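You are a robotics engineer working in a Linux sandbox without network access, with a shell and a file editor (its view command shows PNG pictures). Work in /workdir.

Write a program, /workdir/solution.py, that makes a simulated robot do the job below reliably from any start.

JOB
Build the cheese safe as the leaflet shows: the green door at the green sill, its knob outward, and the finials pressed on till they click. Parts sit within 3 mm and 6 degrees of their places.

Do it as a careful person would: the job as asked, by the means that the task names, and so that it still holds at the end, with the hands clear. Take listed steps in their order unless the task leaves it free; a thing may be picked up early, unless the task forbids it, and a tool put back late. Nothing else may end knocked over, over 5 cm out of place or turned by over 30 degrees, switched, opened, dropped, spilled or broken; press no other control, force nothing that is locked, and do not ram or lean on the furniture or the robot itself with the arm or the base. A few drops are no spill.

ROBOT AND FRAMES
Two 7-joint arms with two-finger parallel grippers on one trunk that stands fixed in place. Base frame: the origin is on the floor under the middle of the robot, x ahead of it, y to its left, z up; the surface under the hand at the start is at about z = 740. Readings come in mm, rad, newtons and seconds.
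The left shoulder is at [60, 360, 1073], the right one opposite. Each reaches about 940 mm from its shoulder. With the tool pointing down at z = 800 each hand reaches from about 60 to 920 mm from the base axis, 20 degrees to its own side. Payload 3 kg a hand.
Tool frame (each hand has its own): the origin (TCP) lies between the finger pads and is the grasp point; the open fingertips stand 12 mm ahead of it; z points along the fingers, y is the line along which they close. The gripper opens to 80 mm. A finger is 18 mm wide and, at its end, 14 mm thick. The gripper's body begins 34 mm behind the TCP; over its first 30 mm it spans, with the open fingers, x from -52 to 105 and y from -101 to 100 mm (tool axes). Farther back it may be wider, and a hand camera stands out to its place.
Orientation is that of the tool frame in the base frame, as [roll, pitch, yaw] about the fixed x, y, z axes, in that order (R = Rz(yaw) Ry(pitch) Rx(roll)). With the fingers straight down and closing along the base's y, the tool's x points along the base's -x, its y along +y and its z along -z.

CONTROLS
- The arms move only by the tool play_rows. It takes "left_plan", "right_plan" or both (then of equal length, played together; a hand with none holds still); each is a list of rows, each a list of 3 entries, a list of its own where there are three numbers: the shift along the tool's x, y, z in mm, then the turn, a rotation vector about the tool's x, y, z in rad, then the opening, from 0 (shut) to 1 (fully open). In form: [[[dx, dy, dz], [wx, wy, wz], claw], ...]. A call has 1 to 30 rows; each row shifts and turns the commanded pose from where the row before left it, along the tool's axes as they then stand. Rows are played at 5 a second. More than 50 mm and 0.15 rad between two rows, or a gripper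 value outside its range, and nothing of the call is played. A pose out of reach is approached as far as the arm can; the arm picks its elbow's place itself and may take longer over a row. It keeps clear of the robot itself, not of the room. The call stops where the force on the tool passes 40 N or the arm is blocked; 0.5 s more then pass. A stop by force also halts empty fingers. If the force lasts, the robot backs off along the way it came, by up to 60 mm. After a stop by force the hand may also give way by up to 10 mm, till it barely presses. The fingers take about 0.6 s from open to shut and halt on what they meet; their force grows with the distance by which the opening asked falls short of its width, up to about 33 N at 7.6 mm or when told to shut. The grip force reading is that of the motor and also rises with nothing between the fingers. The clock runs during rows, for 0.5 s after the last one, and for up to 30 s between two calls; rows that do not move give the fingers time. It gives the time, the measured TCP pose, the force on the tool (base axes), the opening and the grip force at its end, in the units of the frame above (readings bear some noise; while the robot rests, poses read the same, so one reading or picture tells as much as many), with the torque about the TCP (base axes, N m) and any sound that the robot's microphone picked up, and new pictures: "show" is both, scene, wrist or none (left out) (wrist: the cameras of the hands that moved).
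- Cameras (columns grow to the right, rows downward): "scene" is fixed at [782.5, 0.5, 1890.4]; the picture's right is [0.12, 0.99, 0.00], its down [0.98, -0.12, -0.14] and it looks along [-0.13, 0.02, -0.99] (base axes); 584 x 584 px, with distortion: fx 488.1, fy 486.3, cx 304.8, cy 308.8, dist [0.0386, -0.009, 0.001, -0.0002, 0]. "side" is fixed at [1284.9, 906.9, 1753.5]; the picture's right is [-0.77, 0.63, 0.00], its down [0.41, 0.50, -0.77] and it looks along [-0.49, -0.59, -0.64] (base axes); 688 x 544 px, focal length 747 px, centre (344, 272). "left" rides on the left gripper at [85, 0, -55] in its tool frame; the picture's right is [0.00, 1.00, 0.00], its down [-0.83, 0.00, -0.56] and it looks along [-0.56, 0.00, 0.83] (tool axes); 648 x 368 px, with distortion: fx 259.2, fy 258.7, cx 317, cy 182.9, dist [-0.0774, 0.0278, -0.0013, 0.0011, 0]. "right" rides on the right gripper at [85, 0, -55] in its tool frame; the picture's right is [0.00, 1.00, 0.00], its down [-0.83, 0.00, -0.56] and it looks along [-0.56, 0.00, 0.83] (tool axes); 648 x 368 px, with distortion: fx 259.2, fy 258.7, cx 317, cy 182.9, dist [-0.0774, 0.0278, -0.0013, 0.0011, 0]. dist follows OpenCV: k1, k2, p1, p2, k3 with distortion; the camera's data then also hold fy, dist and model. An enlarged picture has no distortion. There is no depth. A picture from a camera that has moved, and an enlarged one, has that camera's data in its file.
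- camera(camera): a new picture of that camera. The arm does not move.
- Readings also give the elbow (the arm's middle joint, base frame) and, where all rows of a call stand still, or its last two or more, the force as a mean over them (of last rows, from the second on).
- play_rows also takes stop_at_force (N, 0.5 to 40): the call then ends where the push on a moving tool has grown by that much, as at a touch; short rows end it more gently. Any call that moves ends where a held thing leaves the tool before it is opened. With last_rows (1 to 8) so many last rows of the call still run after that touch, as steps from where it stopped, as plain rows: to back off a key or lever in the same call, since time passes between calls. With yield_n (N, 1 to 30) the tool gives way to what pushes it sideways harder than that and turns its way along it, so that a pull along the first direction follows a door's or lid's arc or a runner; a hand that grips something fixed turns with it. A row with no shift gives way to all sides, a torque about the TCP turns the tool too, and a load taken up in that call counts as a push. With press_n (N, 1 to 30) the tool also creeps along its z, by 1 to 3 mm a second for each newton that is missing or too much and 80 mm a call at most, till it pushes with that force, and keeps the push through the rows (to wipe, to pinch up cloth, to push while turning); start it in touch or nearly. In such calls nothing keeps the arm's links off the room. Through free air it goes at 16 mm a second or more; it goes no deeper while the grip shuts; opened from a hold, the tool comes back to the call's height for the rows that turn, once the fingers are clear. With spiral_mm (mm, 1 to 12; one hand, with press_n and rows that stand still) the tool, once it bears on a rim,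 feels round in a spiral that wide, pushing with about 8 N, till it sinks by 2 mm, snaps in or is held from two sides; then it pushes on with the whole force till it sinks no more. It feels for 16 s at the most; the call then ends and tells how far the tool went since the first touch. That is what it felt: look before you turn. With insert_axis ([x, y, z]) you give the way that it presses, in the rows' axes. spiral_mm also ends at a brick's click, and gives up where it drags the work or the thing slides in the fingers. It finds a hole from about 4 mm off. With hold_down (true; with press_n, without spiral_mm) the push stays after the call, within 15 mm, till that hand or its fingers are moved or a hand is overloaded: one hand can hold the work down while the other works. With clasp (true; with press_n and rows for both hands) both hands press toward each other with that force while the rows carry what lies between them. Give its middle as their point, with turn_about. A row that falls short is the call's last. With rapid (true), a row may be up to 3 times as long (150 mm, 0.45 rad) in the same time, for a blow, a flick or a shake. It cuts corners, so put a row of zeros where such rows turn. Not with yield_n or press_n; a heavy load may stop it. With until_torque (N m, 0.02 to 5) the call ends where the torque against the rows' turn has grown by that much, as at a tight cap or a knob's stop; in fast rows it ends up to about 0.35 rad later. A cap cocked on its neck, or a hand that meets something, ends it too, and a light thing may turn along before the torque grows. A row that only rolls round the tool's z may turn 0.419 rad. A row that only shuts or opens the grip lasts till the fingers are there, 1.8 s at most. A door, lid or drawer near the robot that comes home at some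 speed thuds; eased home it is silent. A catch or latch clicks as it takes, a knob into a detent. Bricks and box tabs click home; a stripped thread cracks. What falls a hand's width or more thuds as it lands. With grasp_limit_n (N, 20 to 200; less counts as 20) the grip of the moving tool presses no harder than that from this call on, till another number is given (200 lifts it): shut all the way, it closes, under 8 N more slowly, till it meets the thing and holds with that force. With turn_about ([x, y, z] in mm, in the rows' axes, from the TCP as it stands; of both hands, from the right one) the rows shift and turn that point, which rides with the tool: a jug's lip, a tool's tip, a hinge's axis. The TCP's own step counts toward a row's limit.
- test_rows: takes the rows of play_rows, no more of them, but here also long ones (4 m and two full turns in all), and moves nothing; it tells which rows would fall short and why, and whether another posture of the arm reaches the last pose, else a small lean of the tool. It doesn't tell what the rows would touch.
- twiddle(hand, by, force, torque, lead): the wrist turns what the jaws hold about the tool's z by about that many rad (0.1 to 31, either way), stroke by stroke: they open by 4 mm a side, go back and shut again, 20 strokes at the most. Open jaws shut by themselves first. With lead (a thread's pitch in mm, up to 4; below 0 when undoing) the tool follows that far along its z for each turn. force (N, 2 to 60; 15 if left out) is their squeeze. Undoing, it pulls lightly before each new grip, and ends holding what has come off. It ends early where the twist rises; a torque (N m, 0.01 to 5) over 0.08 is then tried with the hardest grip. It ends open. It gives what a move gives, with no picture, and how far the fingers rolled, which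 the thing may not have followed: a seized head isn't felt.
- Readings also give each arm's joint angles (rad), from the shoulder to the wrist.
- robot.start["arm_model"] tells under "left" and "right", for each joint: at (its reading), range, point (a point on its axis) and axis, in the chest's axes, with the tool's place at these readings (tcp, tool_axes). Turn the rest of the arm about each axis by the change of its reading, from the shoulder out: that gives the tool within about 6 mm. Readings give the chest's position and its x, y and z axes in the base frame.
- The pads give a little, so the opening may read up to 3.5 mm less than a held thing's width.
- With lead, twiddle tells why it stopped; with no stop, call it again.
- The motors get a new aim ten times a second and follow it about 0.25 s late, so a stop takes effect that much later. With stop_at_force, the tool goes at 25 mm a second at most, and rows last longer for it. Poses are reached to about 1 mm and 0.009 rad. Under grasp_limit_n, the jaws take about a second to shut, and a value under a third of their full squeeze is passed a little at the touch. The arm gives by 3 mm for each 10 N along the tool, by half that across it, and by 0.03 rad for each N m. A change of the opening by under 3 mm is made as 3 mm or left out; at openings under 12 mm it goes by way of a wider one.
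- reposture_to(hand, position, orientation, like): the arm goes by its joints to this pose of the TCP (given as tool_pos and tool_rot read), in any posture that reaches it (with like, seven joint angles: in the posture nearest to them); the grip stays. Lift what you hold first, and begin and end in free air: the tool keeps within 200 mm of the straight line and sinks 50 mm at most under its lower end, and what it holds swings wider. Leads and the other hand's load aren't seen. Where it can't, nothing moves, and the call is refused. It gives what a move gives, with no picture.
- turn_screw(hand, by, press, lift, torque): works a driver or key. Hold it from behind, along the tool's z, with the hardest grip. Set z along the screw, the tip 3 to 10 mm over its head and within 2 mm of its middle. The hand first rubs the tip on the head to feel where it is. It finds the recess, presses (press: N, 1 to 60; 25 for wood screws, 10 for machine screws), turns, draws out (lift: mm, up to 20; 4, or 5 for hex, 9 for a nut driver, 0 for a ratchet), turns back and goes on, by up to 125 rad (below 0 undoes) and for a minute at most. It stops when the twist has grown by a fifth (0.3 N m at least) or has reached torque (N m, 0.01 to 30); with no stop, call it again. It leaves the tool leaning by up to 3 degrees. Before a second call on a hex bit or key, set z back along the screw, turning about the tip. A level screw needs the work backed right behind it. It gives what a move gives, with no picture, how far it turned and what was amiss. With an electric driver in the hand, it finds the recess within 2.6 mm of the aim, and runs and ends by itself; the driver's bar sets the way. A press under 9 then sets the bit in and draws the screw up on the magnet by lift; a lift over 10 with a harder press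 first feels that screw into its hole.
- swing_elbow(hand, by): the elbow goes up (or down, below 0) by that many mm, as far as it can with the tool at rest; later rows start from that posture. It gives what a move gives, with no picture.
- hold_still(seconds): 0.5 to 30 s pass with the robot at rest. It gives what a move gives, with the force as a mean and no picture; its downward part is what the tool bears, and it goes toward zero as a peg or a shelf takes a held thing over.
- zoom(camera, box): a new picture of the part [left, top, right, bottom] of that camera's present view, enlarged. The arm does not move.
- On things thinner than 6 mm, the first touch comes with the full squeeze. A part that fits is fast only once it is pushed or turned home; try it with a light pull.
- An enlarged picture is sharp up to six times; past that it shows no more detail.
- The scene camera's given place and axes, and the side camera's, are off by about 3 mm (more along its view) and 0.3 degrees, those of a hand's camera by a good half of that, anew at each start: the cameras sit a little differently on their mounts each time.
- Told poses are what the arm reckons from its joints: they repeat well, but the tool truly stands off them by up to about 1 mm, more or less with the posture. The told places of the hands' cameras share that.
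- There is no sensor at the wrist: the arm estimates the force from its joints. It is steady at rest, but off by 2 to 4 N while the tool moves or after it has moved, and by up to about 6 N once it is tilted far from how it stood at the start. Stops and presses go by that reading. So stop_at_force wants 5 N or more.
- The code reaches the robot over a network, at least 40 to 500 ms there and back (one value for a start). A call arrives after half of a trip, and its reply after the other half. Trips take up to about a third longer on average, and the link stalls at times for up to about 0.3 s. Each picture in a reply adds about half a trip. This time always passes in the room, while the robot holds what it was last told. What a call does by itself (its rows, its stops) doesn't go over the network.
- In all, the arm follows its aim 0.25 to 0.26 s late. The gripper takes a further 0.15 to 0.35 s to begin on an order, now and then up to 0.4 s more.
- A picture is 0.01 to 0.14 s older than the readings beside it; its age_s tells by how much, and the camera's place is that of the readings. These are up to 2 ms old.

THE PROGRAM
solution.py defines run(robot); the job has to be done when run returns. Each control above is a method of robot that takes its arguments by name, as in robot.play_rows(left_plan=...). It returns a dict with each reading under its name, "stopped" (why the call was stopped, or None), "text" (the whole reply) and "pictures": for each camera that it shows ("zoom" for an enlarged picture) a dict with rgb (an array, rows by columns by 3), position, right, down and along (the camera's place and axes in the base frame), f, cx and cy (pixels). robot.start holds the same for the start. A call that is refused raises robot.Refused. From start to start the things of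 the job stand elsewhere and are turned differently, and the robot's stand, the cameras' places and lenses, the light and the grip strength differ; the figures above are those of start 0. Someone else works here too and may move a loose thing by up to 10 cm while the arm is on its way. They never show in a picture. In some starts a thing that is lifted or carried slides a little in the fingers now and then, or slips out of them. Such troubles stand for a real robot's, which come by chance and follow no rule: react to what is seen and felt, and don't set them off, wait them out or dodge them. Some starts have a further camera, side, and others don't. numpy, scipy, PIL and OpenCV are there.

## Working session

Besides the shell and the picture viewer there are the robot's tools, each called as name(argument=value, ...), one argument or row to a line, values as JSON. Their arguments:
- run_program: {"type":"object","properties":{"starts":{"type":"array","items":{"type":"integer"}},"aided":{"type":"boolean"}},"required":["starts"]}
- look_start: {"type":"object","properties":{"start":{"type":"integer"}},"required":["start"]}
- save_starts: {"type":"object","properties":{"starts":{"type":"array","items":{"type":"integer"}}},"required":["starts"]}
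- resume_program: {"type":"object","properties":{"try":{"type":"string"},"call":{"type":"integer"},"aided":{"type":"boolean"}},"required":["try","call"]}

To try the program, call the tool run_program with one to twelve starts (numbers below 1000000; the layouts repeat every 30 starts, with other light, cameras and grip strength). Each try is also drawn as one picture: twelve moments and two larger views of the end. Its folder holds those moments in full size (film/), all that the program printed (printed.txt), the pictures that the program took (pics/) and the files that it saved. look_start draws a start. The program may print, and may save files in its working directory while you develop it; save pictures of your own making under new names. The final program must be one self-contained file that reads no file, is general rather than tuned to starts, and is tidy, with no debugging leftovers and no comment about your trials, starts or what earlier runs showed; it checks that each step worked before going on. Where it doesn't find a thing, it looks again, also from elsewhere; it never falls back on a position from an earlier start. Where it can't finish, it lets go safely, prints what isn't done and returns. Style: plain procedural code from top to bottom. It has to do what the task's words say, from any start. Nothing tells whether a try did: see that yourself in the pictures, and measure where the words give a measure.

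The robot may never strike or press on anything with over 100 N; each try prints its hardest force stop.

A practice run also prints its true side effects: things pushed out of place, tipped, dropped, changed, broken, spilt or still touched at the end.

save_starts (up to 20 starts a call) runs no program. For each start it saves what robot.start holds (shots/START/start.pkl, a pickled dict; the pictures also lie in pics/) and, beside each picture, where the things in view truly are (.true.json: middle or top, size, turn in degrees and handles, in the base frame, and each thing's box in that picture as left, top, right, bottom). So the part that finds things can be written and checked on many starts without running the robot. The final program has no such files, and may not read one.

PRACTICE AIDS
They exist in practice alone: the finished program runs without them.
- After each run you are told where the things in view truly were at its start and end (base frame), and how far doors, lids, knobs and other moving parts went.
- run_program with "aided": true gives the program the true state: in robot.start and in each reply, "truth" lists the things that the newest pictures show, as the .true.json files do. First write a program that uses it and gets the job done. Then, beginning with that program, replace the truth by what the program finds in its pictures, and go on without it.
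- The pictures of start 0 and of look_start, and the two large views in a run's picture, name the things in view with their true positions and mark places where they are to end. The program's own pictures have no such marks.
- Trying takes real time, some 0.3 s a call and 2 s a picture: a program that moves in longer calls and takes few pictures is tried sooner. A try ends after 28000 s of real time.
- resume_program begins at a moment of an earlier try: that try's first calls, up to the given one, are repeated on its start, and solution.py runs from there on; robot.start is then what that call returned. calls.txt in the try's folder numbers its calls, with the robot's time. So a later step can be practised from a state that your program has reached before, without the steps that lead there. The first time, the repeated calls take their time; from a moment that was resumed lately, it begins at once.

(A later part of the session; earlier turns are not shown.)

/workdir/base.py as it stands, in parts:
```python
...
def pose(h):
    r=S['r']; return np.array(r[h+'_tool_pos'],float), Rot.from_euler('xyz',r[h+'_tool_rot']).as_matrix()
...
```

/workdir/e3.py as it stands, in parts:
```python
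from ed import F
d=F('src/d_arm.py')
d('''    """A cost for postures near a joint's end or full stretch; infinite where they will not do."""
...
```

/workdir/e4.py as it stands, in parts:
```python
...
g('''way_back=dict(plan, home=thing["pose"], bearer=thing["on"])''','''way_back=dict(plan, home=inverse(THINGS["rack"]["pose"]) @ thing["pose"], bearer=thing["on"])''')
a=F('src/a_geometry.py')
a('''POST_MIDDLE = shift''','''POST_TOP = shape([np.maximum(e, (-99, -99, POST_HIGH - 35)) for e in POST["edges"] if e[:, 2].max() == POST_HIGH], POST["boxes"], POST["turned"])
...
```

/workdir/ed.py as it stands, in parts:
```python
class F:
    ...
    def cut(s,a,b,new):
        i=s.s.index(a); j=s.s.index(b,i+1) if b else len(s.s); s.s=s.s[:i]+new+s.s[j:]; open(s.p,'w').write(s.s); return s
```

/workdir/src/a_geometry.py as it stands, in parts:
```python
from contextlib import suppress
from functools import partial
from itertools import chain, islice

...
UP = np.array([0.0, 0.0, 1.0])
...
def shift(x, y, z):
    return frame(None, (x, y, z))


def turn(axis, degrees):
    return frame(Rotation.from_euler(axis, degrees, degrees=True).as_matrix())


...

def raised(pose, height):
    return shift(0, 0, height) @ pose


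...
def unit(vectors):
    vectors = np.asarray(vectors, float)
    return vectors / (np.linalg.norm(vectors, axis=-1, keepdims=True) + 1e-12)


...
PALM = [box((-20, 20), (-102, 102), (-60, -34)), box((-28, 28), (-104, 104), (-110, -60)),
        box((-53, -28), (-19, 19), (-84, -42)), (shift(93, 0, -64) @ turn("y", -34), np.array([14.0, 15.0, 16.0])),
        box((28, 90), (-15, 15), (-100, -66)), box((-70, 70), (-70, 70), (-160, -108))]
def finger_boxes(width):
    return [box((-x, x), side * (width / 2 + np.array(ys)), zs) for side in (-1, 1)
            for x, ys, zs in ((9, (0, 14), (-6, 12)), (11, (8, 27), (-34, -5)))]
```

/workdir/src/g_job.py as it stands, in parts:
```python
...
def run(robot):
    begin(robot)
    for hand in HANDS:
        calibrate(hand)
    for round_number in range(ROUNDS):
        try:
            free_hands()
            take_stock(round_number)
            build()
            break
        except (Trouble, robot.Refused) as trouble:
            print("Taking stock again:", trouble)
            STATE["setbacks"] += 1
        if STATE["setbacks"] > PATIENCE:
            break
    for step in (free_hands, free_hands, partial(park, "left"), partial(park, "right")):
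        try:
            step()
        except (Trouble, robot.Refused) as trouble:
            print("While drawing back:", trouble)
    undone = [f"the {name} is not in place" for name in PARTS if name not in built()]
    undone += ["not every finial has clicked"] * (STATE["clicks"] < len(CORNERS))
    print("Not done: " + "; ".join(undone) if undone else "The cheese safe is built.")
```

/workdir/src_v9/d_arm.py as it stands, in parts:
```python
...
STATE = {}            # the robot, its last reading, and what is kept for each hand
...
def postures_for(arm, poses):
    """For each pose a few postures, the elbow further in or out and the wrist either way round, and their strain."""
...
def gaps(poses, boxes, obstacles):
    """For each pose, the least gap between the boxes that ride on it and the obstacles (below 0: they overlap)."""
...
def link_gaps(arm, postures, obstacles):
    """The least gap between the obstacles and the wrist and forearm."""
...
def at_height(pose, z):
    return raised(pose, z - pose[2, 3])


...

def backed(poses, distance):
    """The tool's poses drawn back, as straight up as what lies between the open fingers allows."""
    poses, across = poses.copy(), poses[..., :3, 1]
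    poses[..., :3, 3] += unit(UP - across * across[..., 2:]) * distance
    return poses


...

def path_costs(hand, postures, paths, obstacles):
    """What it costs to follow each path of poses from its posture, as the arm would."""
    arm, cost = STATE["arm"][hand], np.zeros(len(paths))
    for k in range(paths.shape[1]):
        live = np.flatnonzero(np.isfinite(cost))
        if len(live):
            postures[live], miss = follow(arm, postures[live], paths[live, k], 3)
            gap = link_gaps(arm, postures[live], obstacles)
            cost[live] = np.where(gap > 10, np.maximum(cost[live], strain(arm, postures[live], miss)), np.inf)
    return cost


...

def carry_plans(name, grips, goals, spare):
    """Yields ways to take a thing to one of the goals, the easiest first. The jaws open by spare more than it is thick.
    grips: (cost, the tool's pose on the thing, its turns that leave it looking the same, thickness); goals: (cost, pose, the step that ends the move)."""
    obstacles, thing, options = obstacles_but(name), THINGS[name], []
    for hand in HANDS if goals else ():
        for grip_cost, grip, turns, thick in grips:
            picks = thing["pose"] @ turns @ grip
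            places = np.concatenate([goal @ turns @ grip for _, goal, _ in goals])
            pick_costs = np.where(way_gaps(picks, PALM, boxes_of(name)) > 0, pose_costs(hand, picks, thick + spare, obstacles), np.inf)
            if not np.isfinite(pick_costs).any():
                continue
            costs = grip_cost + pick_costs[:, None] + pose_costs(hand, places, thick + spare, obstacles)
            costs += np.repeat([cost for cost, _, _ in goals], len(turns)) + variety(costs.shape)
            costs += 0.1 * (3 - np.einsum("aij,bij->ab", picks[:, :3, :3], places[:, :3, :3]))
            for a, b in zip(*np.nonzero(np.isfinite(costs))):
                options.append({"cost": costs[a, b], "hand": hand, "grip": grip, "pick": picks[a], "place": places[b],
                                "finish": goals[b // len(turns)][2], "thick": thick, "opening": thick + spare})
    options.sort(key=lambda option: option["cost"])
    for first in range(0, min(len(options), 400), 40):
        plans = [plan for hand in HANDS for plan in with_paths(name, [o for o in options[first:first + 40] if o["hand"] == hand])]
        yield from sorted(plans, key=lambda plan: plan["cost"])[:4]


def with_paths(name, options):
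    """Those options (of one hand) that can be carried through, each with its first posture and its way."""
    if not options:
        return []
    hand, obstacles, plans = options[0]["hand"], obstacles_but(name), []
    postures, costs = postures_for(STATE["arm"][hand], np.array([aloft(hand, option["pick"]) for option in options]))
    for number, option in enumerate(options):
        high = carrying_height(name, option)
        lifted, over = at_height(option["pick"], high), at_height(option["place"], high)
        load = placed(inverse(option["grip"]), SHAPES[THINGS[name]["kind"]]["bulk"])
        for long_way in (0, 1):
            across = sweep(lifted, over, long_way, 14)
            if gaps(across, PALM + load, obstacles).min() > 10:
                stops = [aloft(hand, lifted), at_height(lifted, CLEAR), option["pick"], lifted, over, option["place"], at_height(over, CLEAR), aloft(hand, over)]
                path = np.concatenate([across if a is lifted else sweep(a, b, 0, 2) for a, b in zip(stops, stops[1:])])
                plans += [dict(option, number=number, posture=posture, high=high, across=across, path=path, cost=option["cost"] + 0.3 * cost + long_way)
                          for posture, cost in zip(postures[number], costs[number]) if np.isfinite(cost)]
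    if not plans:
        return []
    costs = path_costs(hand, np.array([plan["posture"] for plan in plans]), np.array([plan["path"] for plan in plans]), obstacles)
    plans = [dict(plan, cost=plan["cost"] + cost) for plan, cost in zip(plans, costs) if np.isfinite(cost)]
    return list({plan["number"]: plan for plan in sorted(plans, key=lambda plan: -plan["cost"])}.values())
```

```bash
cd /workdir; cat src/e_motion.py; cat mc.py; cat mcf.py
```

```text
# ---------------------------------------------------------------- moving and looking

FAST, SLOW, GENTLE = 45.0, 9.0, 3.0   # mm a row


class Trouble(Exception):
    """A step did not go as it should."""


def reading(hand, what):
    return STATE["reading"][f"{hand}_{what}"]


def tool(hand):
    return frame(Rotation.from_euler("xyz", reading(hand, "tool_rot")).as_matrix(), reading(hand, "tool_pos"))


def set_pose(name, pose):
    """Notes where a thing is, and takes along what it bears."""
    change = pose @ inverse(THINGS[name]["pose"])
    THINGS[name]["pose"] = pose
    for other, thing in THINGS.items():
        if thing["on"] == name:
            set_pose(other, change @ thing["pose"])


def lose(name):
    """Forgets where a thing is, but for where to begin looking."""
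    STATE["lost at"][name] = THINGS.pop(name)["pose"]


def held_by(hand):
    return next((name for name, thing in THINGS.items() if thing["on"] == hand), None)


def note(hand, reply, aim=None):
    """Takes in a reply. Rows start from the commanded pose, which readings tell only roughly, so it is reckoned along."""
    before = tool(hand)
    STATE["reading"] = reply
    heard = str(reply.get("heard"))
    STATE["clicks"] += heard.count("snap") + heard.count("click") - heard.count("pop")
    now, held = tool(hand), held_by(hand)
    if held:
        set_pose(held, now @ inverse(before) @ THINGS[held]["pose"])
    if aim is None or np.abs(now[:3, 3] - aim[:3, 3]).max() > 1.1 or apart(now, aim)[1] > 0.8:
        STATE["aim"][hand] = now
    else:
        STATE["aim"][hand] = shift(*(0.2 * (now[:3, 3] - aim[:3, 3]))) @ aim
    if held and reading(hand, "width") < 0.8:
        lose(held)
        raise Trouble(f"the {held} slipped out of the fingers")


def play(hand, poses, step=FAST, rests=1, **options):
    """Leads the tool through the poses; gives why it was stopped, or None."""
    claw, at, rows, aims = STATE["opening"][hand] / OPEN, STATE["aim"][hand], [], []
    for pose in poses:
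        mm, degrees = apart(at, pose)
        count = int(max(1, np.ceil(mm / step), np.ceil(degrees / min(step / 4, 8))))
        way, spin = (pose[:3, 3] - at[:3, 3]) / count, rotvec(at[:3, :3].T @ pose[:3, :3]) / count
        for _ in range(count):
            rows.append([(at[:3, :3].T @ way).tolist(), spin.tolist(), claw])
            at = frame(at[:3, :3] @ Rotation.from_rotvec(spin).as_matrix(), at[:3, 3] + way)
            aims.append(at)
    rows += [[[0, 0, 0], [0, 0, 0], claw]] * rests
    aims += [at] * rests
    for first in range(0, len(rows), 30):
        reply = STATE["robot"].play_rows(**{f"{hand}_plan": rows[first:first + 30]}, **options)
        note(hand, reply, None if reply["stopped"] else aims[first:first + 30][-1])
        if reply["stopped"]:
            return reply["stopped"]
    return None


def reaches(hand, poses):
    """Whether the arm says that it can follow the poses from where it stands."""
    steps = [inverse(a) @ b for a, b in zip([STATE["aim"][hand], *poses], poses)]
    reply = STATE["robot"].test_rows(**{f"{hand}_plan": [[s[:3, 3].tolist(), rotvec(s[:3, :3]).tolist(), 1] for s in steps]})
    return "every row is in reach" in reply["text"]


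def move(hand, *poses, step=FAST):
    """A move through free air."""
    stopped = play(hand, poses, step)
    if not stopped and apart(tool(hand), poses[-1])[0] > 3:
        stopped = play(hand, poses[-1:], step)
    if stopped or apart(tool(hand), poses[-1])[0] > 6:
        raise Trouble(f"the {hand} hand did not get where it should: {stopped or 'it fell short'}")


def feel_to(hand, pose, force, step=4.0):
    """A slow move that ends at a touch; gives how many mm were left."""
    play(hand, [pose], step, stop_at_force=force)
    return apart(tool(hand), pose)[0]


def set_jaws(hand, opening):
    STATE["opening"][hand] = opening
    if play(hand, [], rests=2):
        play(hand, [], rests=2)


def rise(hand, z, step=FAST):
    if STATE["aim"][hand][2, 3] < z - 1:
        move(hand, at_height(STATE["aim"][hand], z), step=step)


def reposture(hand, pose, posture):
    """Goes by the joints to the pose, in about that posture; tells whether the arm found a way."""
    try:
        note(hand, STATE["robot"].reposture_to(hand=hand, position=pose[:3, 3].tolist(), orientation=euler(pose), like=[float(q) for q in posture]))
    except STATE["robot"].Refused:
        return False
    return True


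def travel(hand, pose, posture=None):
    """Takes a hand, high over everything, to a pose in a fresh posture; if need be, with its fingers down on the way."""
    start = STATE["aim"][hand]
    if start[2, 3] < aloft(hand, start)[2, 3] - 3:
        play(hand, [at_height(start, max(start[2, 3], CLEAR)), aloft(hand, start)])
    if tool(hand)[2, 3] < HIGH - 25:
        play(hand, [aloft(hand, start) @ turn("z", -30 * np.sign(reading(hand, "joint angles")[6] - REST_POSTURE[6]))])
    if tool(hand)[2, 3] < HIGH - 25:
        raise Trouble(f"the {hand} hand cannot rise")
    if abs(reading(hand, "width") - STATE["opening"][hand]) > 5:
        set_jaws(hand, STATE["opening"][hand])
    if posture is None:
        postures, costs = postures_for(STATE["arm"][hand], pose[None])
        posture = postures[0, costs.argmin()]
    if not reposture(hand, pose, posture):
        here, there = (along(-UP, end[:3, 3], np.cross(UP, end[:3, 1])) for end in (tool(hand), pose))
        for stop, like in ((here, reading(hand, "joint angles")), (there, posture), (pose, posture)):
            if not reposture(hand, stop, like):
                play(hand, [stop])
    if apart(tool(hand), pose)[0] > 6:
        raise Trouble(f"the {hand} hand did not get where it should: {STATE['reading']['stopped']}")


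def park(hand):
    """Takes a hand out of the other's way, with its camera toward the work."""
    pose = shift(370, 620 * SIDE[hand], HIGH + 90) @ turn("z", -70 * SIDE[hand]) @ DOWN @ turn("y", -30)
    if apart(tool(hand), pose)[0] > 20:
        travel(hand, pose)


def other_hand(hand):
    return HANDS[hand == "left"]


def camera_view(camera):
    """What the camera would see now, without a picture."""
    view = STATE["camera"][camera]
    return dict(view, pose=tool(camera) @ view["pose"]) if camera in HANDS else view


def look(camera, points=None):
    """A new picture; with points, an enlarged one of the part that holds them."""
    if points is None:
        picture = STATE["robot"].camera(camera=camera)["pictures"][camera]
    else:
        view = camera_view(camera)
        pixels = np.clip(project(view, points), 0, view["size"])
        half = np.minimum(np.maximum(np.ptp(pixels, axis=0), view["size"] / 6) / 2, view["size"] / 2)
        middle = np.clip((pixels.min(0) + pixels.max(0)) / 2, half, view["size"] - half)
        corners = [int(round(v)) for v in (*(middle - half), *(middle + half))]
        picture = STATE["robot"].zoom(camera=camera, box=corners)["pictures"]["zoom"]
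    view = as_view(picture, STATE["correction"].get(camera, (0, 0, 0)))
    view["hands"] = [b for hand in HANDS for b in placed(tool(hand), finger_boxes(reading(hand, "width")) + (PALM if hand != camera else []))]
    view["hiders"] = view["hands"] + [b for name in map(held_by, HANDS) if name for b in boxes_of(name)]
    return view


def look_round(points, count, hands=HANDS, stereo=False):
    """Enlarged pictures of the points from several sides, by the hand that gets there most easily.
    With stereo, two more are taken a little aside of each."""
    middle, obstacles = points.mean(0), obstacles_but()
    poses = np.array([shift(middle[0], middle[1], max(HIGH, middle[2] + 170)) @ turn("z", yaw) @ shift(-back, 0, 0) @ DOWN
                      for yaw in range(0, 360, 30) for back in ((100, 160, 260) if stereo else (-20, 40, 120, 260))])
    eyes = carry_each(poses, STATE["camera"]["left"]["pose"][:3, 3])
    blockers = [b for b in obstacles if not hidden(middle, middle[None] + 1e-3, [(b[0], b[1] + 8)])[0]]
    unseen = np.array([hidden(eye, (points + middle) / 2, blockers).mean() for eye in eyes])
    far = np.linalg.norm((poses[:, :3, 3] - middle)[:, :2], axis=1) > 200
    costs = {hand: pose_costs(hand, poses, OPEN, obstacles) + 6 * unseen + 6 * far + variety(len(poses)) for hand in hands}
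    hand = min(hands, key=lambda h: np.sort(np.minimum(costs[h], 9))[:12].sum())
    cost, views = costs[hand], []
    park(other_hand(hand))
    STATE["opening"][hand] = OPEN
    for _ in range(count):
        best = np.argmin(cost + np.array([apart(tool(hand), pose)[1] for pose in poses]) / 400)
        if not np.isfinite(cost[best]):
            raise Trouble("no hand can look there")
        travel(hand, poses[best])
        views.append(look(hand, points))
        for step in (shift(-40, 0, 0), shift(0, 40 * SIDE[hand], 0)) if stereo else ():
            play(hand, [step @ poses[best]])
            views.append(look(hand, points))
        cost = cost + 20 * np.maximum(0.55 - np.linalg.norm(unit(eyes - middle) - unit(eyes[best] - middle), axis=1), 0)
    return views


def look_across(hand, points, normal):
    """An enlarged picture of the points from the hand's own side of the table, as nearly along the normal as it can be had."""
    middle = points.mean(0)
    poses = np.array([shift(middle[0], middle[1], HIGH + 90) @ turn("z", -yaw * SIDE[hand]) @ shift(-400, 0, 0) @ DOWN @ turn("y", -25)
                      for yaw in range(50, 121, 10)])
    cost = pose_costs(hand, poses, OPEN, obstacles_but()) - 8 * np.abs(unit((poses[:, :3, 3] - middle) * [1, 1, 0]) @ normal)
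    if np.isfinite(cost.min()) and apart(tool(hand), poses[cost.argmin()])[0] > 30:
        with suppress(Trouble):
            travel(hand, poses[cost.argmin()])
    return look(hand, points)


def calibrate(hand):
    """Finds from the hand's own fingers how far its camera sits off the told place."""
    model = shape([(FINGER_EDGES + [0, reading(hand, "width") / 2, 0]) * [1, side, 1] for side in (-1, 1)])
    view = look(hand, carry(tool(hand), np.concatenate([model["edges"][:, 0] + d for d in (-6, 6)])))
    seen, support = fit([dict(view, hiders=[])], model, tool(hand), (5, 5, 5, 0, 0, 0))
    if support > 0.45:
        STATE["correction"][hand] = (tool(hand)[:3, 3] - seen[:3, 3]) @ view["pose"][:3, :3]


def begin(robot):
    STATE.update(robot=robot, reading=robot.start, correction={}, camera={}, clicks=0, setbacks=0, dice=np.random.default_rng(0))
    THINGS.clear()
    STATE["arm"] = {hand: arm_model(robot.start, hand) for hand in HANDS}
    STATE["aim"] = {hand: tool(hand) for hand in HANDS}
    STATE["opening"] = {hand: OPEN for hand in HANDS}
    STATE["lost at"] = {}
    for camera, picture in robot.start["pictures"].items():
        view = as_view(picture)
        STATE["camera"][camera] = dict(view, pose=inverse(tool(camera)) @ view["pose"]) if camera in HANDS else view
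from lib import *
import sys
SC=[0,2,6,10,18,23,27,32,33,34,36,38,39,40,45,46,52,53,55,57]
def arrange(order,seats,done):
    """done posts in the safe, the next fallen, the rest in the rack"""
    for j,(s,k) in enumerate(zip(order,seats)):
        n=f'post {j+1}'
        if j<done: add_thing(n,THINGS['floor']['pose']@SEATS['post'][k],'floor'); THINGS[n]['seat']=k
        elif j>done: add_thing(n,THINGS['rack']['pose']@shift(RACK_SLOTS[s],100,26),'rack')
        else: THINGS.pop(n,None)
def sample_post(i):
    rng=np.random.default_rng(i); load_scene(SC[i%len(SC)])
    order,seats,done=rng.permutation(4),rng.permutation(4),rng.integers(4); arrange(order,seats,done)
    a=carry(THINGS['rack']['pose'],(RACK_SLOTS[order[done]],100,26)); b=(THINGS['floor']['pose']@SEATS['post'][seats[done]])[:3,3]
    ob=obstacles_but()
    for _ in range(999):
        u=np.clip(rng.uniform(-.3,1.3),0,1); foot=a+(b-a)*u+rng.normal(size=3)*15; th=rng.uniform(0,360)*DEG; d=np.array([np.cos(th),np.sin(th),0])
        mid=foot+d*rng.uniform(40,150); th+=rng.normal()*.3; d=np.array([np.cos(th),np.sin(th),0])*rng.choice([1,1,1,-1])
        ss=np.arange(-70,71,7); pts=mid+d*ss[:,None]; pts[:,2]=800; top=np.max([top_under(pts+np.cross(d,UP)*e) for e in (-11,0,11)],0)
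        best=min(((np.max(top-m*ss)),m) for m in np.linspace(-.3,.3,61)); 
        P=along(d+UP*best[1],(mid[0],mid[1],best[0]+12),UP)@turn('z',90*rng.integers(4))@inverse(POST_MIDDLE)
        if gaps(raised(P,1.5)[None],POST['bulk'],ob)[0]>0 and mid[0]>430-200*(abs(mid[1]-a[1])<60): break
    name=f'post {done+1}'; add_thing(name,P); return name,seats,done
def solvable(i,way):
    name,seats,done=sample_post(i); rest=[n for n in named('post') if THINGS[n]['on']=='rack']; free=list(seats[done:])
    for step in range(len(rest)+1):
        for sb in (0,4):
            STATE['setbacks']=sb
            if sb and step<len(rest): continue
            p=next(way(name),None)
            if p: return step+sb*10,p
        if step<len(rest):
            k=free.pop(); add_thing(rest[step],THINGS['floor']['pose']@SEATS['post'][k],'floor'); THINGS[rest[step]]['seat']=k
    return None,None
if __name__=='__main__':
    for i in map(int,sys.argv[1:]):
        t=time.time(); st,p=solvable(i,plans_to_pass); print(i,'NONE' if p is None else f"{st}c{p['cost']:.0f}",f'{time.time()-t:.0f}s |',flush=True)
from mc import *
import mc
def slanted(poses,d,slant):
    return backed(poses@shift(0,0,-min(d,slant)),max(d-slant,0))
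def free(poses,opening,ob,slant,own):
    ok=np.arange(len(poses))
    for d in (0,15,35,60,90,130,180):
        if d>90+slant or not len(ok): break
        P=slanted(poses[ok],d,slant)
        ok=ok[gaps(P,PALM,ob)>3]
        if not len(ok): break
        P=slanted(poses[ok],d,slant)
        ok=ok[gaps(P,finger_boxes(opening),ob)>0.5]
    return ok
def sample_finial(i):
    rng=np.random.default_rng(i); load_scene(SC[i%len(SC)]); F=THINGS['floor']['pose']
    for n in named('finial','post'): del THINGS[n]
    for kind in SEATS:
        for k,(n,seat) in enumerate(zip([p for p in PARTS if p.startswith(kind)],SEATS[kind])):
            if kind!='finial' or k<2: add_thing(n,F@seat,'floor'); THINGS[n]['seat']=k
    ob=obstacles_but(); B=THINGS['board']['pose']
    for _ in range(999):
        a=carry(B,(118,rng.uniform(-90,90),0)); b=carry(F,(*CORNERS[rng.integers(4)],0))
        c=a+(b-a)*np.clip(rng.uniform(-.2,1.4),0,1)+rng.normal(size=3)*70; c[2]=800; th=rng.uniform(0,360)
        c[2]=top_under(c)+12
        P=shift(*c)@turn('z',th)@turn('y',90)@shift(*-FINIAL_MIDDLE)
        if c[2]<790 and gaps(P[None],FINIAL['bulk'],ob)[0]>0.5 and c[0]>430: break
    add_thing('finial 4',P); return 'finial 4'
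def test(name):
    rng=np.random.default_rng(0); n=6000; pose=THINGS[name]['pose']; ob=obstacles_but(name); c=carry(pose,FINIAL_MIDDLE)
    P=np.tile(np.eye(4),(n,1,1)); A=np.c_[rng.uniform(0,360,n),rng.uniform(-65,65,n),rng.uniform(-30,30,n)]
    P[:,:3,:3]=Rotation.from_euler('ZYX',A,degrees=True).as_matrix()@DOWN[:3,:3]; P[:,:3,3]=c+UP*rng.uniform(4,10,n)[:,None]; out=[]
    for slant in (0,70):
        good=rng.permutation(free(P,46,ob,slant,None))[:400]; ok=np.zeros(len(good),bool)
        for hand in HANDS if len(good) else ():
            post,cs=postures_for(STATE['arm'][hand],P[good]); f=np.isfinite(cs)
            if f.any(): cs[f]+=np.where(link_gaps(STATE['arm'][hand],post[f],ob)>10,0,np.inf)
            ok|=np.isfinite(cs).any(1)
        out.append(f"[{len(good)}>{ok.sum()},{(np.abs(A[good[ok],2])<8).sum()}]")
    return ''.join(out)
if __name__=='__main__':
  for i in map(int,sys.argv[1:]):
    name=sample_finial(i); STATE['setbacks']=3
    p=next(plans_to_ledge(name),None) or next(plans_aside(name),None)
    if p is None: print(i,'NONE',carry(inverse(THINGS['floor']['pose'])@THINGS[name]['pose'],FINIAL_MIDDLE).round().tolist(),THINGS[name]['pose'][:2,3].round().tolist(),test(name),flush=True)
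```

```bash
cd /workdir; cat lib.py | head -80; ls runs | tail -40 | tr '\n' ' '; for d in runs/03[2-9]_*; do s=$(grep -h "Taking stock again" $d/printed.txt | sed 's/Taking stock again: //' | cut -c1-44 | tr '\n' ';'); [ -n "$s" ] && echo "$(basename $d): ${s:0:170} => $(tail -1 $d/printed.txt | cut -c1-25)"; done
```

```text
import glob,pickle,json,time
for _f in sorted(glob.glob('/workdir/src/*.py')): exec(compile(open(_f).read(),_f,'exec'))
from PIL import Image
def L(f): return pickle.load(open(f,'rb'))
def draw(view,items,scale=1,others=()):
    im=cv2.resize(np.clip(view['rgb'],0,255).astype(np.uint8),None,fx=scale,fy=scale,interpolation=cv2.INTER_CUBIC)
    for (m,T),col in zip(items,[(0,255,255),(255,0,255),(255,255,255),(0,0,255)]*9):
        P,_=edge_points(view,m,T,others,1500)
        for u in project(view,P): cv2.circle(im,tuple(np.rint((u*scale-.5)*8).astype(int)),6,col,-1,cv2.LINE_AA,3)
    return im
def tile(ims,out,cols):
    w=max(i.shape[1] for i in ims);h=max(i.shape[0] for i in ims)
    W=Image.new('RGB',(cols*w,(len(ims)+cols-1)//cols*h))
    for k,i in enumerate(ims): W.paste(Image.fromarray(i),(k%cols*w,k//cols*h))
    W.save(out)
def show(T): return f"{np.round(T[:3,3],2).tolist()} yaw {heading(T):.2f} lean {lean(T):.2f}"
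def runs(n): return sorted(glob.glob(f"/workdir/runs/{n}" if "_" in str(n) else f"/workdir/runs/{int(n):03d}_*"))[0]+"/"
def picture(d,tag):
    if isinstance(tag,int): tag=[f.split('/')[-1][:-5] for f in sorted(glob.glob(d+'pics/*.json'),key=lambda f:int(f.split('/')[-1].split('_')[0])) if '/000_' not in f and 'true' not in f][tag]
    p=json.load(open(d+'pics/'+tag+'.json')); p['rgb']=np.array(Image.open(d+'pics/'+tag+'.png').convert('RGB')); return p
def loadfit(n,k):
    d=runs(n); f=dict(L(d+'fits.pkl')[k])
    f['views']=[dict(v,rgb=as_view(picture(d,v['tag']))['rgb']) for v in f['views']]
    if isinstance(f['model'],str): f['model']=SHAPES[f['model']]
    return f
def load_things(run,n):
    T,arm=L(runs(run)+f'things{n}.pkl'); THINGS.clear(); THINGS.update(T)
    STATE.update(arm=arm,dice=np.random.default_rng(0),setbacks=0)
def why(name,grips,spare):
    ob=obstacles_but(name); out=[]
    for c,g,turns,thick in grips:
        for P in THINGS[name]['pose']@turns@g:
            if abs(P[2,1])>.72 or P[2,2]>0.2: continue
            P=P[None]; out.append((round(lean(P[0]@DOWN)),round(heading(P[0]@DOWN)),g[:3,3].round().tolist(),round(way_gaps(P,PALM,ob)[0]),round(way_gaps(P,finger_boxes(thick+spare),ob)[0]),round(way_gaps(P,PALM,boxes_of(name))[0]),[round(float(pose_costs(h,P,thick+spare,ob)[0]),1) for h in HANDS]))
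    return out
def sp(p): return f"{p['hand']} c{p['cost']:.1f} to {p['finish'].__name__} grip {p['grip'][:3,3].round().tolist()} tilt {lean(p['pick']@DOWN):.0f}/{lean(p['place']@DOWN):.0f} yaw {heading(p['pick']@DOWN):.0f}/{heading(p['place']@DOWN):.0f} at {p['place'][:3,3].round().tolist()}"
def unbuild():
    for k,x in enumerate(RACK_SLOTS,1):
        add_thing(f"post {k}",THINGS['rack']['pose']@shift(x,100,26),'rack'); add_thing(f"panel {k}" if k<4 else 'door',THINGS['rack']['pose']@shift(x,-40,12),'rack')
    add_thing('roof',THINGS['board']['pose']@shift(-30,0,22),'board')
    for n in named('finial'):
        if n in built(): del THINGS[n]
def plan_view(extra=(),scale=0.6):
    im=np.full((int(700*scale),int(1100*scale),3),235,np.uint8)
    px=lambda P: np.rint(np.stack([550-P[:,1],950-P[:,0]],1)*scale).astype(np.int32)
    bs=[(b,n) for n in THINGS for b in boxes_of(n)]+[(b,'hand') for b in extra]
    for b,n in sorted(bs,key=lambda x:corners_of([x[0]])[:,2].max()):
        C=corners_of([b]); h=int(np.clip(220-(C[:,2].max()-740)*.9,20,255)); hull=cv2.convexHull(px(C))
        if n=='hand': cv2.polylines(im,[hull],True,(0,0,255),1); continue
        col=(255,60,60) if THINGS[n]['on'] is None and n.startswith(('post','finial')) else (h,h,h)
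        cv2.fillConvexPoly(im,hull,col); cv2.polylines(im,[hull],True,(0,0,0),1)
    return im
def load_scene(k):
    T,arm=L(f'/workdir/clouds/scene{k}.pkl'); THINGS.clear(); THINGS.update(T); STATE.update(arm=arm,dice=np.random.default_rng(0),setbacks=0)
032_start9 033_start15 033_start16 033_start17 033_start19 033_start20 033_start21 033_start22 034_start16 034_start20 034_start23 034_start9 035_start16 035_start24 035_start25 036_start16 037_start18 037_start24 037_start25 037_start26 037_start27 037_start28 037_start29 037_start3 038_start15 038_start18 038_start21 038_start29 039_start30 039_start31 039_start32 039_start33 039_start34 039_start35 039_start36 039_start37 039_start38 039_start39 039_start40 039_start41 032_start10: the post 4 slipped out of the fingers #59;the floor is not where it was #276; => calls 434 sim 835.7 real 
032_start13: the post 4 slipped out of the fingers #119;the finial 1 is not where it was #396; => calls 586 sim 1052.0 real
032_start14: the leaflet was not found #15;the leaflet was not found #29; => calls 406 sim 767.5 real 
032_start7: the finial 1 is not where it was #333; => calls 413 sim 836.4 real 
033_start15: the door is not where it was #218; => calls 451 sim 897.9 real 
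033_start16: the right hand did not get where it should: ;the post 4 slipped out of the fingers #74;the post 4 slipped out of the fingers #232;the panel 1 is not where it was #409;the => calls 608 sim 1251.1 real
033_start20: the panel 3 would not go in #245;the panel 3 is not where it was #291;the panel 3 was not found #329;the panel 3 is not where it was #374;the panel 3 was not found #413;t => calls 495 sim 995.6 real 
033_start21: the finial 2 is not where it was #248;the finial 3 is not where it was #290;the finial 1 is not where it was #400; => calls 553 sim 1243.0 real
034_start16: the post 4 slipped out of the fingers #80;the panel 1 is not where it was #208;the panel 1 is not where it was #214;the panel 1 is not where it was #258;the panel 1 was n => calls 753 sim 1474.0 real
035_start16: the roof slipped out of the fingers #320;the finial 2 is not where it was #344;the finial 3 is not where it was #396;the finial 4 is not where it was #488;no hand can loo => calls 631 sim 1166.8 real
035_start24: no hand reaches there #17;no hand reaches there #31;no hand reaches there #45;no hand reaches there #59;no hand reaches there #73;no hand reaches there #87;no hand reache => calls 101 sim 246.6 real 
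035_start25: the right hand did not get where it should: ;the right hand did not get where it should: ;the right hand did not get where it should: ;the right hand did not get where it => calls 284 sim 564.4 real 
036_start16: the panel 1 has swung in the fingers #4;the finial 4 slipped out of the fingers #343; => calls 402 sim 1140.4 real
037_start18: the finial 1 slipped out of the fingers #47;the finial 1 is not where it was #99;the post 4 slipped out of the fingers #180;the panel 1 has swung in the fingers #410; => calls 726 sim 1661.7 real
037_start27: the post 4 slipped out of the fingers #73;the panel 1 has swung in the fingers #288; => calls 664 sim 1460.3 real
037_start29: there is no way to take the next part #451;the finial 2 is not where it was #486; => calls 569 sim 1274.5 real
037_start3: the panel 2 does not sit in its place #250; => calls 494 sim 1002.8 real
038_start18: the finial 4 is not where it was #395; => calls 571 sim 1247.2 real
038_start21: the fingers met something near the finial 3 ;the finial 1 is not where it was #403; => calls 566 sim 1261.8 real
038_start29: the finial 2 is not where it was #42;there is no way to take the next part #464; => calls 569 sim 1296.4 real
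039_start30: the post 3 slipped out of the fingers #65;the post 3 was not found #100;the post 3 is not where it was #140;the post 3 was not found #172;the post 4 slipped out of the fi => calls 478 sim 1071.3 real
039_start31: the post 2 slipped out of the fingers #40; => calls 473 sim 880.6 real 
039_start33: the post 2 slipped out of the fingers #76;the post 2 is not where it was #116;the post 2 was not found #149;the post 2 was not found #182;the post 2 was not found #215;th => calls 294 sim 667.4 real 
039_start34: the finial 1 slipped out of the fingers #362;there is no way to take the next part #485;there is no way to take the next part #506;there is no way to take the next part # => calls 606 sim 1427.5 real
039_start35: the post 1 slipped out of the fingers #37; => calls 497 sim 939.4 real 
039_start36: the post 3 slipped out of the fingers #96;the post 2 is not where it was #147; => calls 653 sim 1531.0 real
039_start37: the post 1 slipped out of the fingers #41;the post 1 slipped out of the fingers #133;the fingers met something near the finial 3 ; => calls 669 sim 1302.8 real
039_start40: the post 4 slipped out of the fingers #65; => calls 462 sim 848.9 real 
```

```bash
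cd /workdir; cat src/f_find.py
```

```text
# ---------------------------------------------------------------- finding the things

PARTS = [f"post {k}" for k in (1, 2, 3, 4)] + [f"panel {k}" for k in (1, 2, 3)] + ["door", "roof"] + [f"finial {k}" for k in (1, 2, 3, 4)]
FLAT = ("panel", "door")
ROOF_TOP = POST_HIGH + ROOF_THICK
# The places of the parts in the safe, and the turns that leave a part looking the same.
SEATS = {"post": [shift(x, y, 0) @ turn("z", 90 * k) for k, (x, y) in enumerate(CORNERS)],
         "panel": [turn("z", yaw) @ shift(PITCH, 0, 0) for yaw in (90, 180, 270)],
         "door": [shift(PITCH, 0, 0)],
         "roof": [shift(0, 0, POST_HIGH)],
         "finial": [shift(x, y, ROOF_TOP) for x, y in CORNERS]}
TURNS = {"post": spins(360), "panel": spins(180), "door": spins(360), "roof": spins(90), "finial": spins(30)}
# How far a part may sit off in the fingers (tool axes, mm and degrees).
PLAY = {"post": (2.5, 1.5, 4, 1, 3, 1), "panel": (10, 1.5, 4, 1, 4, 1), "roof": (3, 2, 4, 2, 3.5, 4), "finial": (3, 2, 4, 2, 6, 2)}
# How each large thing is searched for: its shape, its height, its turns, and points on it of a known colour.
FULL_RACK = combined([(RACK, np.eye(4))] + [(model, shift(x, y, z)) for x in RACK_SLOTS for model, y, z in ((POST, 100, 26), (PANEL, -40, 12))])
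SEARCHES = {
    "floor": (FLOOR, FLOOR_THICK, 360, [(97, y, 0) for y in range(-44, 45, 11)], cool),
    "roof": (ROOF, BOARD_THICK + 10, 90, [(x, y, 55) for x in (-7, 7) for y in (-7, 7)], green),
    "rack": (FULL_RACK, 0, 360, [(RACK_SLOTS[-1], y, 145) for y in range(-100, 21, 20)], green),
    "board": (BOARD, 0, 180, [], green),
    "leaflet": (LEAFLET, 0, 360, [(96 - 152 * k, y, 264 * k) for k in (0.1, 0.5, 0.9) for y in (-195, -100, 0, 100, 195)], white)}


def add_thing(name, pose, on=None):
    THINGS[name] = {"kind": name.split()[0], "pose": pose, "on": on}


def named(*kinds):
    return [name for name, thing in THINGS.items() if thing["kind"] in kinds]


def built():
    return [name for name, thing in THINGS.items() if thing["on"] == "floor"]


def loose(*kinds):
    return [name for name in named(*kinds) if name not in built()]


def missing(*kinds):
    return [name for name in PARTS if name.split()[0] in kinds and name not in THINGS]


def upright(name):
    return lean(THINGS[name]["pose"]) < 8


def free_seats(kind):
    taken = [THINGS[name]["seat"] for name in named(kind) if name in built()]
    return [k for k in range(len(SEATS[kind])) if k not in taken]


def note_seat(name):
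    """Counts a part as built if it sits in a free seat, and tells whether it does."""
    thing = THINGS[name]
    for k in free_seats(thing["kind"]):
        for pose in THINGS["floor"]["pose"] @ SEATS[thing["kind"]][k] @ TURNS[thing["kind"]]:
            mm, degrees = apart(pose, thing["pose"])
            if mm < 6 and degrees < 20 and lean(thing["pose"]) < 8:
                thing.update(pose=pose, on="floor", seat=k)
                return True
    return False


def boxes_but(*names):
    """The boxes of all things that stand about, but these."""
    return [b for name, thing in THINGS.items() if name not in names + ("leaflet",) and thing["on"] not in HANDS for b in boxes_of(name)]


def laden(name):
    """The shape of a thing with all that it bears, and the boxes of the other things."""
    names = [other for other, thing in THINGS.items() if name in (other, thing["on"])]
    parts = [(SHAPES[THINGS[other]["kind"]], inverse(THINGS[name]["pose"]) @ THINGS[other]["pose"]) for other in names]
    return combined(parts), boxes_but(*names)


def ground(point, reach):
    """The corners of the room over the table round a point."""
    return corners_of([box(point[0] + np.array([-reach, reach]), point[1] + np.array([-reach, reach]), (TABLE, TABLE + 60))])


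def survey(round_number):
    """Pictures of the whole table from both hands, which then stand aside, and from the fixed cameras."""
    views = []
    for hand in HANDS:
        park(other_hand(hand))
        STATE["opening"][hand] = OPEN
        for x, yaw in ((520, 0), (660, -160)):
            travel(hand, shift(x, SIDE[hand] * (200 + 90 * (round_number % 3)), HIGH + 110) @ turn("z", SIDE[hand] * yaw) @ DOWN)
            views.append(look(hand))
        park(hand)
    return views + [look(camera) for camera in STATE["camera"] if camera not in HANDS]


def find(kind, views, near=None):
    """The pose of a large thing, or None."""
    model, height, turns, marks, colour = SEARCHES[kind]
    found = []
    for guess in search(views, model, shift(0, 0, TABLE + height), range(0, turns, 3), marks, colour, near):
        pose, support = fit(views, model, guess, (8, 8, 3, 0, 0, 4))
        if support > 0.24 and (not marks or colour_at(views, carry(pose, marks), colour) > 0.35):
            found.append((support, at_height(pose, TABLE + height)))
    return max(found, key=lambda f: f[0])[1] if found else None


def find_kit(views, patient):
    """Finds the floor, the rack with its parts, the roof on its board and the leaflet."""
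    poses = {kind: find(kind, views) for kind in ("floor", "roof", "rack")}
    for kind, radius in (("board", 130), ("leaflet", 400)):
        poses[kind] = None if poses["roof"] is None else find(kind, views, (poses["roof"][:3, 3], radius))
    for kind, pose in poses.items():
        if pose is None and (kind != "leaflet" or patient):
            raise Trouble(f"the {kind} was not found")
    if carry(inverse(poses["board"]), poses["roof"][:3, 3])[0] > 0:
        poses["board"] = poses["board"] @ turn("z", 180)
    for kind, pose in poses.items():
        if pose is not None:
            add_thing(kind, pose, "board" if kind == "roof" else None)
    for k, x in enumerate(RACK_SLOTS, 1):
        add_thing(f"post {k}", poses["rack"] @ shift(x, 100, 26), "rack")
        add_thing(f"panel {k}" if k < 4 else "door", poses["rack"] @ shift(x, -40, 12), "rack")


def refit(name, views, spread, axes=None, starts=None, least=0.28):
    """Puts right what is noted of a thing that should be about where it was, or at one of the starts."""
    if THINGS[name]["on"] in HANDS:
        views = [dict(view, hiders=view["hands"]) for view in views]
    model, others = laden(name)
    pose, support = best_fit(views, model, starts or [THINGS[name]["pose"]], spread, axes, others)
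    if support < least:
        raise Trouble(f"the {name} is not where it was")
    set_pose(name, pose)


def refit_bearer(name, views):
    """Puts right where the floor or the rack stands on the table."""
    set_pose(name, at_height(THINGS[name]["pose"], TABLE + SEARCHES[name][1]))
    refit(name, views, (5, 5, 2, 0, 0, 2.5), least=0.22)


def refit_held(name, views):
    """Finds how a held thing sits in the fingers; it may have slid down or tipped in them, and a panel may have swung."""
    thing, hand = THINGS[name], tool(THINGS[name]["on"])

    def starts(tips, slides, runs=(0,)):
        return [raised(hand @ turn("y", tip) @ shift(run, 0, 0) @ inverse(hand) @ thing["pose"], -slide)
                for run in runs for slide in slides for tip in tips]

    if thing["kind"] in FLAT:
        try:
            refit(name, views, PLAY["panel"], hand, starts((0, -7, 7), (0, 7)), 0.38)
        except Trouble:
            refit(name, views, PLAY["panel"], hand, starts(sorted(range(-49, 50, 7), key=abs), (0, 8), (0, -17, 17)))
    else:
        refit(name, views, PLAY[thing["kind"]], hand, starts((0, -7, 7), (0, 7, 14, 21, 28)))
    if thing["kind"] == "post":
        pose, support = fit([dict(view, hiders=view["hands"]) for view in views], POST_FOOT, thing["pose"], (0, 0, 0, 0, 2, 0), hand)
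        if support > 0.45:
            thing["pose"] = pose


def in_step(view, name):
    """The view with its camera shifted so that it shows the thing where that is noted."""
    model, others = laden(name)
    pose, support = fit([view], model, THINGS[name]["pose"], (6, 6, 6, 0, 0, 0), None, others)
    return dict(view, pose=THINGS[name]["pose"] @ inverse(pose) @ view["pose"]) if support > 0.28 else view


def find_again(name, views):
    """Finds the floor, the rack or the board, with what it bears, anywhere near where it was."""
    pose, z = THINGS[name]["pose"], TABLE + SEARCHES[name][1]
    guesses = search(views, laden(name)[0], shift(0, 0, z), heading(pose) + np.arange(-42, 43, 3), near=(pose[:3, 3], 150))
    refit(name, views, (8, 8, 3, 0, 0, 4), None, [pose, *guesses], 0.22)
    set_pose(name, at_height(THINGS[name]["pose"], z))


def read_grooves(name, views):
    """Fits an upright post and finds which way its grooves face."""
    pose, others = THINGS[name]["pose"], boxes_but(name)
    fits = [[fit([view], POST, pose @ spin, (6, 6, 1, 0, 0, 3), None, others) for view in views] for spin in spins(90)]
    best = max(fits, key=lambda found: sum(agreement([view], POST, f[0], others) for view, f in zip(views, found)))
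    pose, support = max(best, key=lambda f: f[1])
    if support < 0.28:
        lose(name)
        raise Trouble(f"the {name} is not where it was")
    THINGS[name].update(pose=pose, read=True)


def top_under(points):
    """The height of the floor, the roof, the rack, the board or the table under each point."""
    tops = np.full(np.shape(points)[:-1], TABLE)
    for pose, half in [b for name in named("floor", "roof", "rack", "board") for b in boxes_of(name, "boxes")]:
        local = carry(inverse(pose), points)
        tops = np.where((np.abs(local[..., :2]) < half[:2]).all(-1) & (local[..., 2] > 0), np.maximum(tops, pose[2, 3] + half[2]), tops)
    return tops


def at_rest(pose):
    """A post's pose with its height and lean put right, if it stands or lies on something level."""
    if lean(pose) < 3:
        return levelled(pose)
    middle = pose @ POST_MIDDLE
    z = top_under(carry(pose, [(0, 0, 10), (0, 0, 70), (0, 0, 130)])).max() + 12
    lying = along(middle[:3, 2] * [1, 1, 0], (middle[0, 3], middle[1, 3], z), UP) @ spins(90)
    nearest = min(lying, key=lambda flat: apart(flat, middle)[1])
    return nearest @ inverse(POST_MIDDLE) if abs(lean(pose) - 90) < 3 and max(apart(nearest, middle)) < 12 else pose


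def inspect_post(name, earlier):
    """Finds from close by how a post stands or lies."""
    views = earlier + look_round(room_of(name, 20), 3)
    pose, score = fit_post(views, THINGS[name]["pose"] @ POST_MIDDLE, boxes_but(name))
    if score < 60:
        lose(name)
    else:
        THINGS[name].update(pose=at_rest(pose), read=True)
        note_seat(name)


def find_posts(last):
    """Looks round the pose at which a post was lost for whatever is shaped like one, and for posts that it has knocked."""
    middle = (last @ POST_MIDDLE)[:3, 3] + (variety(3) - variety(3)) * 60
    views = look_round(ground(middle, 190), 3, stereo=True)
    views, surfaces = views[::3], [surface_seen(views[k:k + 3]) for k in (0, 3, 6)]
    for name in named("post"):
        pose, others = THINGS[name]["pose"], boxes_but(name)
        if np.linalg.norm((pose[:3, 3] - middle)[:2]) < 220:
            if agreement(views, POST, fit(views, POST, pose, (4, 4, 2, 0, 0, 3), None, others)[0], others) < 20:
                lose(name)
    names = missing("post")
    for name in names:
        bars = [last @ POST_MIDDLE, *islice(bars_in(views, surfaces, middle, obstacles_but()), 4)]
        pose, score = max((fit_post(views, bar, boxes_but()) for bar in bars), key=lambda found: found[1])
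        if score < 30:
            break
        add_thing(name, pose)
    for name in names:
        if name in THINGS:
            inspect_post(name, views)


def find_slab(name, overview):
    """Looks for a panel, the door or the roof where it was lost, in the rack, on the board and in the safe."""
    kind, last = name.split()[0], STATE["lost at"][name]
    places = [(THINGS["floor"]["pose"] @ SEATS[kind][k], None) for k in free_seats(kind)]
    if kind in FLAT:
        slots = [THINGS["rack"]["pose"] @ shift(x, -40, 12) for x in RACK_SLOTS]
        places += [(slot, "rack") for slot in slots if all(apart(slot, THINGS[other]["pose"])[0] > 30 for other in named(*FLAT))]
    elif find(kind, overview) is not None:
        places.append((find(kind, overview), "board"))
    for pose, bearer in sorted(places, key=lambda place: apart(place[0], last)[0]) + [(last, None)]:
        add_thing(name, pose, bearer)
        with suppress(Trouble):
            starts = [pose @ turn("y", tip) for tip in (0, -7, 7)] + [raised(pose, height) for height in (8, 16, 24)]
            refit(name, look_round(room_of(name, 20), 2), (6, 6, 4, 2, 3, 4), None, starts, 0.32)
            note_seat(name)
            return
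    del THINGS[name]
    raise Trouble(f"the {name} was not found")


def spot_finial(name, views):
    """Notes roughly where a finial is that is not known yet, if the views show one."""
    floor = THINGS["floor"]["pose"]
    greens = [b for other in named("door", "finial") for b in boxes_of(other)] + placed(floor, [box((89, 105), (-50, 50), (-1, 1))])
    greens = [(pose, half + 5) for pose, half in greens + placed(THINGS["roof"]["pose"], ROOF["bulk"][1:])]
    levels = [(0, None), (BOARD_THICK, None), (FLOOR_THICK + 6, None)] + [(FLOOR_THICK + ROOF_TOP, (floor[:3, 3], 135))] * ("roof" in built())
    score, spot = max((green_spot(views, TABLE + z + FINIAL_MIDDLE[2], obstacles_but(), greens, near) for z, near in levels), key=lambda found: found[0])
    if score > 0.36:
        add_thing(name, shift(*(spot - FINIAL_MIDDLE)))


def find_finial(name, overview):
    """Looks for a finial all over the table, and from close by where it was lost or round the safe."""
    if name not in STATE["lost at"]:
        spot_finial(name, overview)
    if name not in THINGS:
        place = STATE["lost at"].get(name, THINGS["floor"]["pose"])[:3, 3]
        spot_finial(name, overview + look_round(ground(place, 200), 3))


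def rest_finial(name):
    """Puts right the height and the lean of a finial that stands or lies on something level."""
    pose = THINGS[name]["pose"]
    middle, axis = carry(pose, FINIAL_MIDDLE), pose[:3, 2]
    level_axis, height = (UP, FINIAL_MIDDLE[2]) if lean(pose) < 12 else (unit(axis * [1, 1, 0]), 12)
    z = top_under(middle) + height
    if axis @ level_axis > np.cos(12 * DEG) and abs(middle[2] - z) < 6:
        middle[2], axis = z, level_axis
    set_pose(name, along(axis, middle, -UP if axis[2] < 1 else (1, 0, 0)) @ shift(*-FINIAL_MIDDLE))


def inspect_finial(name):
    """Finds from two sides how a loose finial lies."""
    middle = carry(THINGS[name]["pose"], FINIAL_MIDDLE)
    pose = finial_in(look_round(middle + corners_of([box((-38, 38), (-38, 38), (-20, 20))]), 2), middle)
    if pose is None:
        lose(name)
        raise Trouble(f"the {name} is not where it was")
    set_pose(name, pose)
    rest_finial(name)
    note_seat(name)
```

```bash
cd /workdir; cp -r src src_v10; cat > e1.py <<'EOF'
from ed import F
a=F('src/a_geometry.py')
a('from functools import partial\nfrom itertools import chain, islice','from functools import partial, reduce\nfrom itertools import chain, combinations, islice')
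a('''def raised(pose, height):''','''def each_of(*choices):
    """All poses that are made of one from each list in turn."""
    return reduce(lambda a, b: (a[:, None] @ b).reshape(-1, 4, 4), map(np.array, choices))


def raised(pose, height):''')
d=F('src/d_arm.py')
d.cut('def backed(poses, distance):','def path_costs(','''def backed(poses, distance, slant=0):
    """The tool's poses drawn back: for the first slant mm along the fingers, then as straight up as what lies between them allows."""
    poses, across = poses @ shift(0, 0, -min(slant, distance)), poses[..., :3, 1]
    poses[..., :3, 3] += unit(UP - across * across[..., 2:]) * max(distance - slant, 0)
    return poses


def way_gaps(poses, boxes, obstacles, slant=0):
    """The least gap round the boxes as the tool comes down on each pose."""
    way = [backed(poses, distance, slant) for distance in (0, 15, 35, 60, 90, 130, 170) if distance <= 100 + slant]
    return gaps(np.concatenate(way), boxes, obstacles).reshape(len(way), -1).min(0)


def pose_costs(hand, poses, opening, obstacles, slant=0):
    """What it costs this hand to stand at each pose."""
    gap = np.minimum(way_gaps(poses, PALM, obstacles, slant), way_gaps(poses, finger_boxes(opening), obstacles, slant) + 3)
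    free = np.flatnonzero((gap > np.clip(5 - STATE["setbacks"], 1, 4)) & (np.abs(poses[:, 2, 1]) < 0.72))
    cost = np.full(len(poses), np.inf)
    if len(free):
        postures, costs = postures_for(STATE["arm"][hand], poses[free])
        found = np.isfinite(costs)
        costs[found] += np.where(link_gaps(STATE["arm"][hand], postures[found], obstacles) > 10, 0, np.inf)
        cost[free] = costs.min(1) + 4 / gap[free]
    return cost


''')
d('def carry_plans(name, grips, goals, spare):','def carry_plans(name, grips, goals, spare, slant=0):')
d('pose_costs(hand, picks, thick + spare, obstacles), np.inf)','pose_costs(hand, picks, thick + spare, obstacles, slant), np.inf)')
d('pose_costs(hand, places, thick + spare, obstacles)\n','pose_costs(hand, places, thick + spare, obstacles, slant)\n')
d('"thick": thick, "opening": thick + spare})','"thick": thick, "opening": thick + spare, "slant": slant})')
d('''        lifted, over = at_height(option["pick"], high), at_height(option["place"], high)
''','''        lifted, over = (at_height(option[end] @ shift(0, 0, -option["slant"]), high) for end in ("pick", "place"))
''')
EOF
python e1.py; cat ed.py; grep -n "plan\[\"pick\"\]\|plan\[\"place\"\]\|backed(" src/*.py dev/*.py | cut -c1-170
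```

```text
class F:
    def __init__(s,p): s.p='/workdir/'+p; s.s=open(s.p).read()
    def __call__(s,a,b):
        assert s.s.count(a)==1,(s.s.count(a),a)
        s.s=s.s.replace(a,b); open(s.p,'w').write(s.s); return s
    def cut(s,a,b,new):
        i=s.s.index(a); j=s.s.index(b,i+1) if b else len(s.s); s.s=s.s[:i]+new+s.s[j:]; open(s.p,'w').write(s.s); return s
src/d_arm.py:137:def backed(poses, distance, slant=0):
src/d_arm.py:146:    way = [backed(poses, distance, slant) for distance in (0, 15, 35, 60, 90, 130, 170) if distance <= 100 + slant]
src/g_job.py:84:        travel(hand, aloft(hand, plan["pick"]), plan["posture"])
src/g_job.py:117:    on_thing = inverse(thing["pose"]) @ plan["pick"]
src/g_job.py:118:    distance = room_of(name)[:, 2].max() + 32 - plan["pick"][2, 3]
src/g_job.py:119:    hover = backed(plan["pick"], distance)
src/g_job.py:123:    move(hand, backed(pick, distance - 10), step=SLOW)
src/g_job.py:261:    move(hand, backed(STATE["aim"][hand], 40), step=SLOW)
src/g_job.py:297:    seat = inverse(THINGS["floor"]["pose"]) @ plan["place"] @ inverse(plan["grip"])
src/g_job.py:313:    hand, goal = plan["hand"], plan["place"] @ inverse(plan["grip"])
src/g_job.py:393:        way = [at_height(pose, high) for pose in (plan["pick"], *plan["across"])]
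src/g_job.py:397:        move(hand, at_height(plan["pick"], min(high, tool(hand)[2, 3])))
src/g_job.py:416:            play(hand, [backed(STATE["aim"][hand], 40)], SLOW)
```

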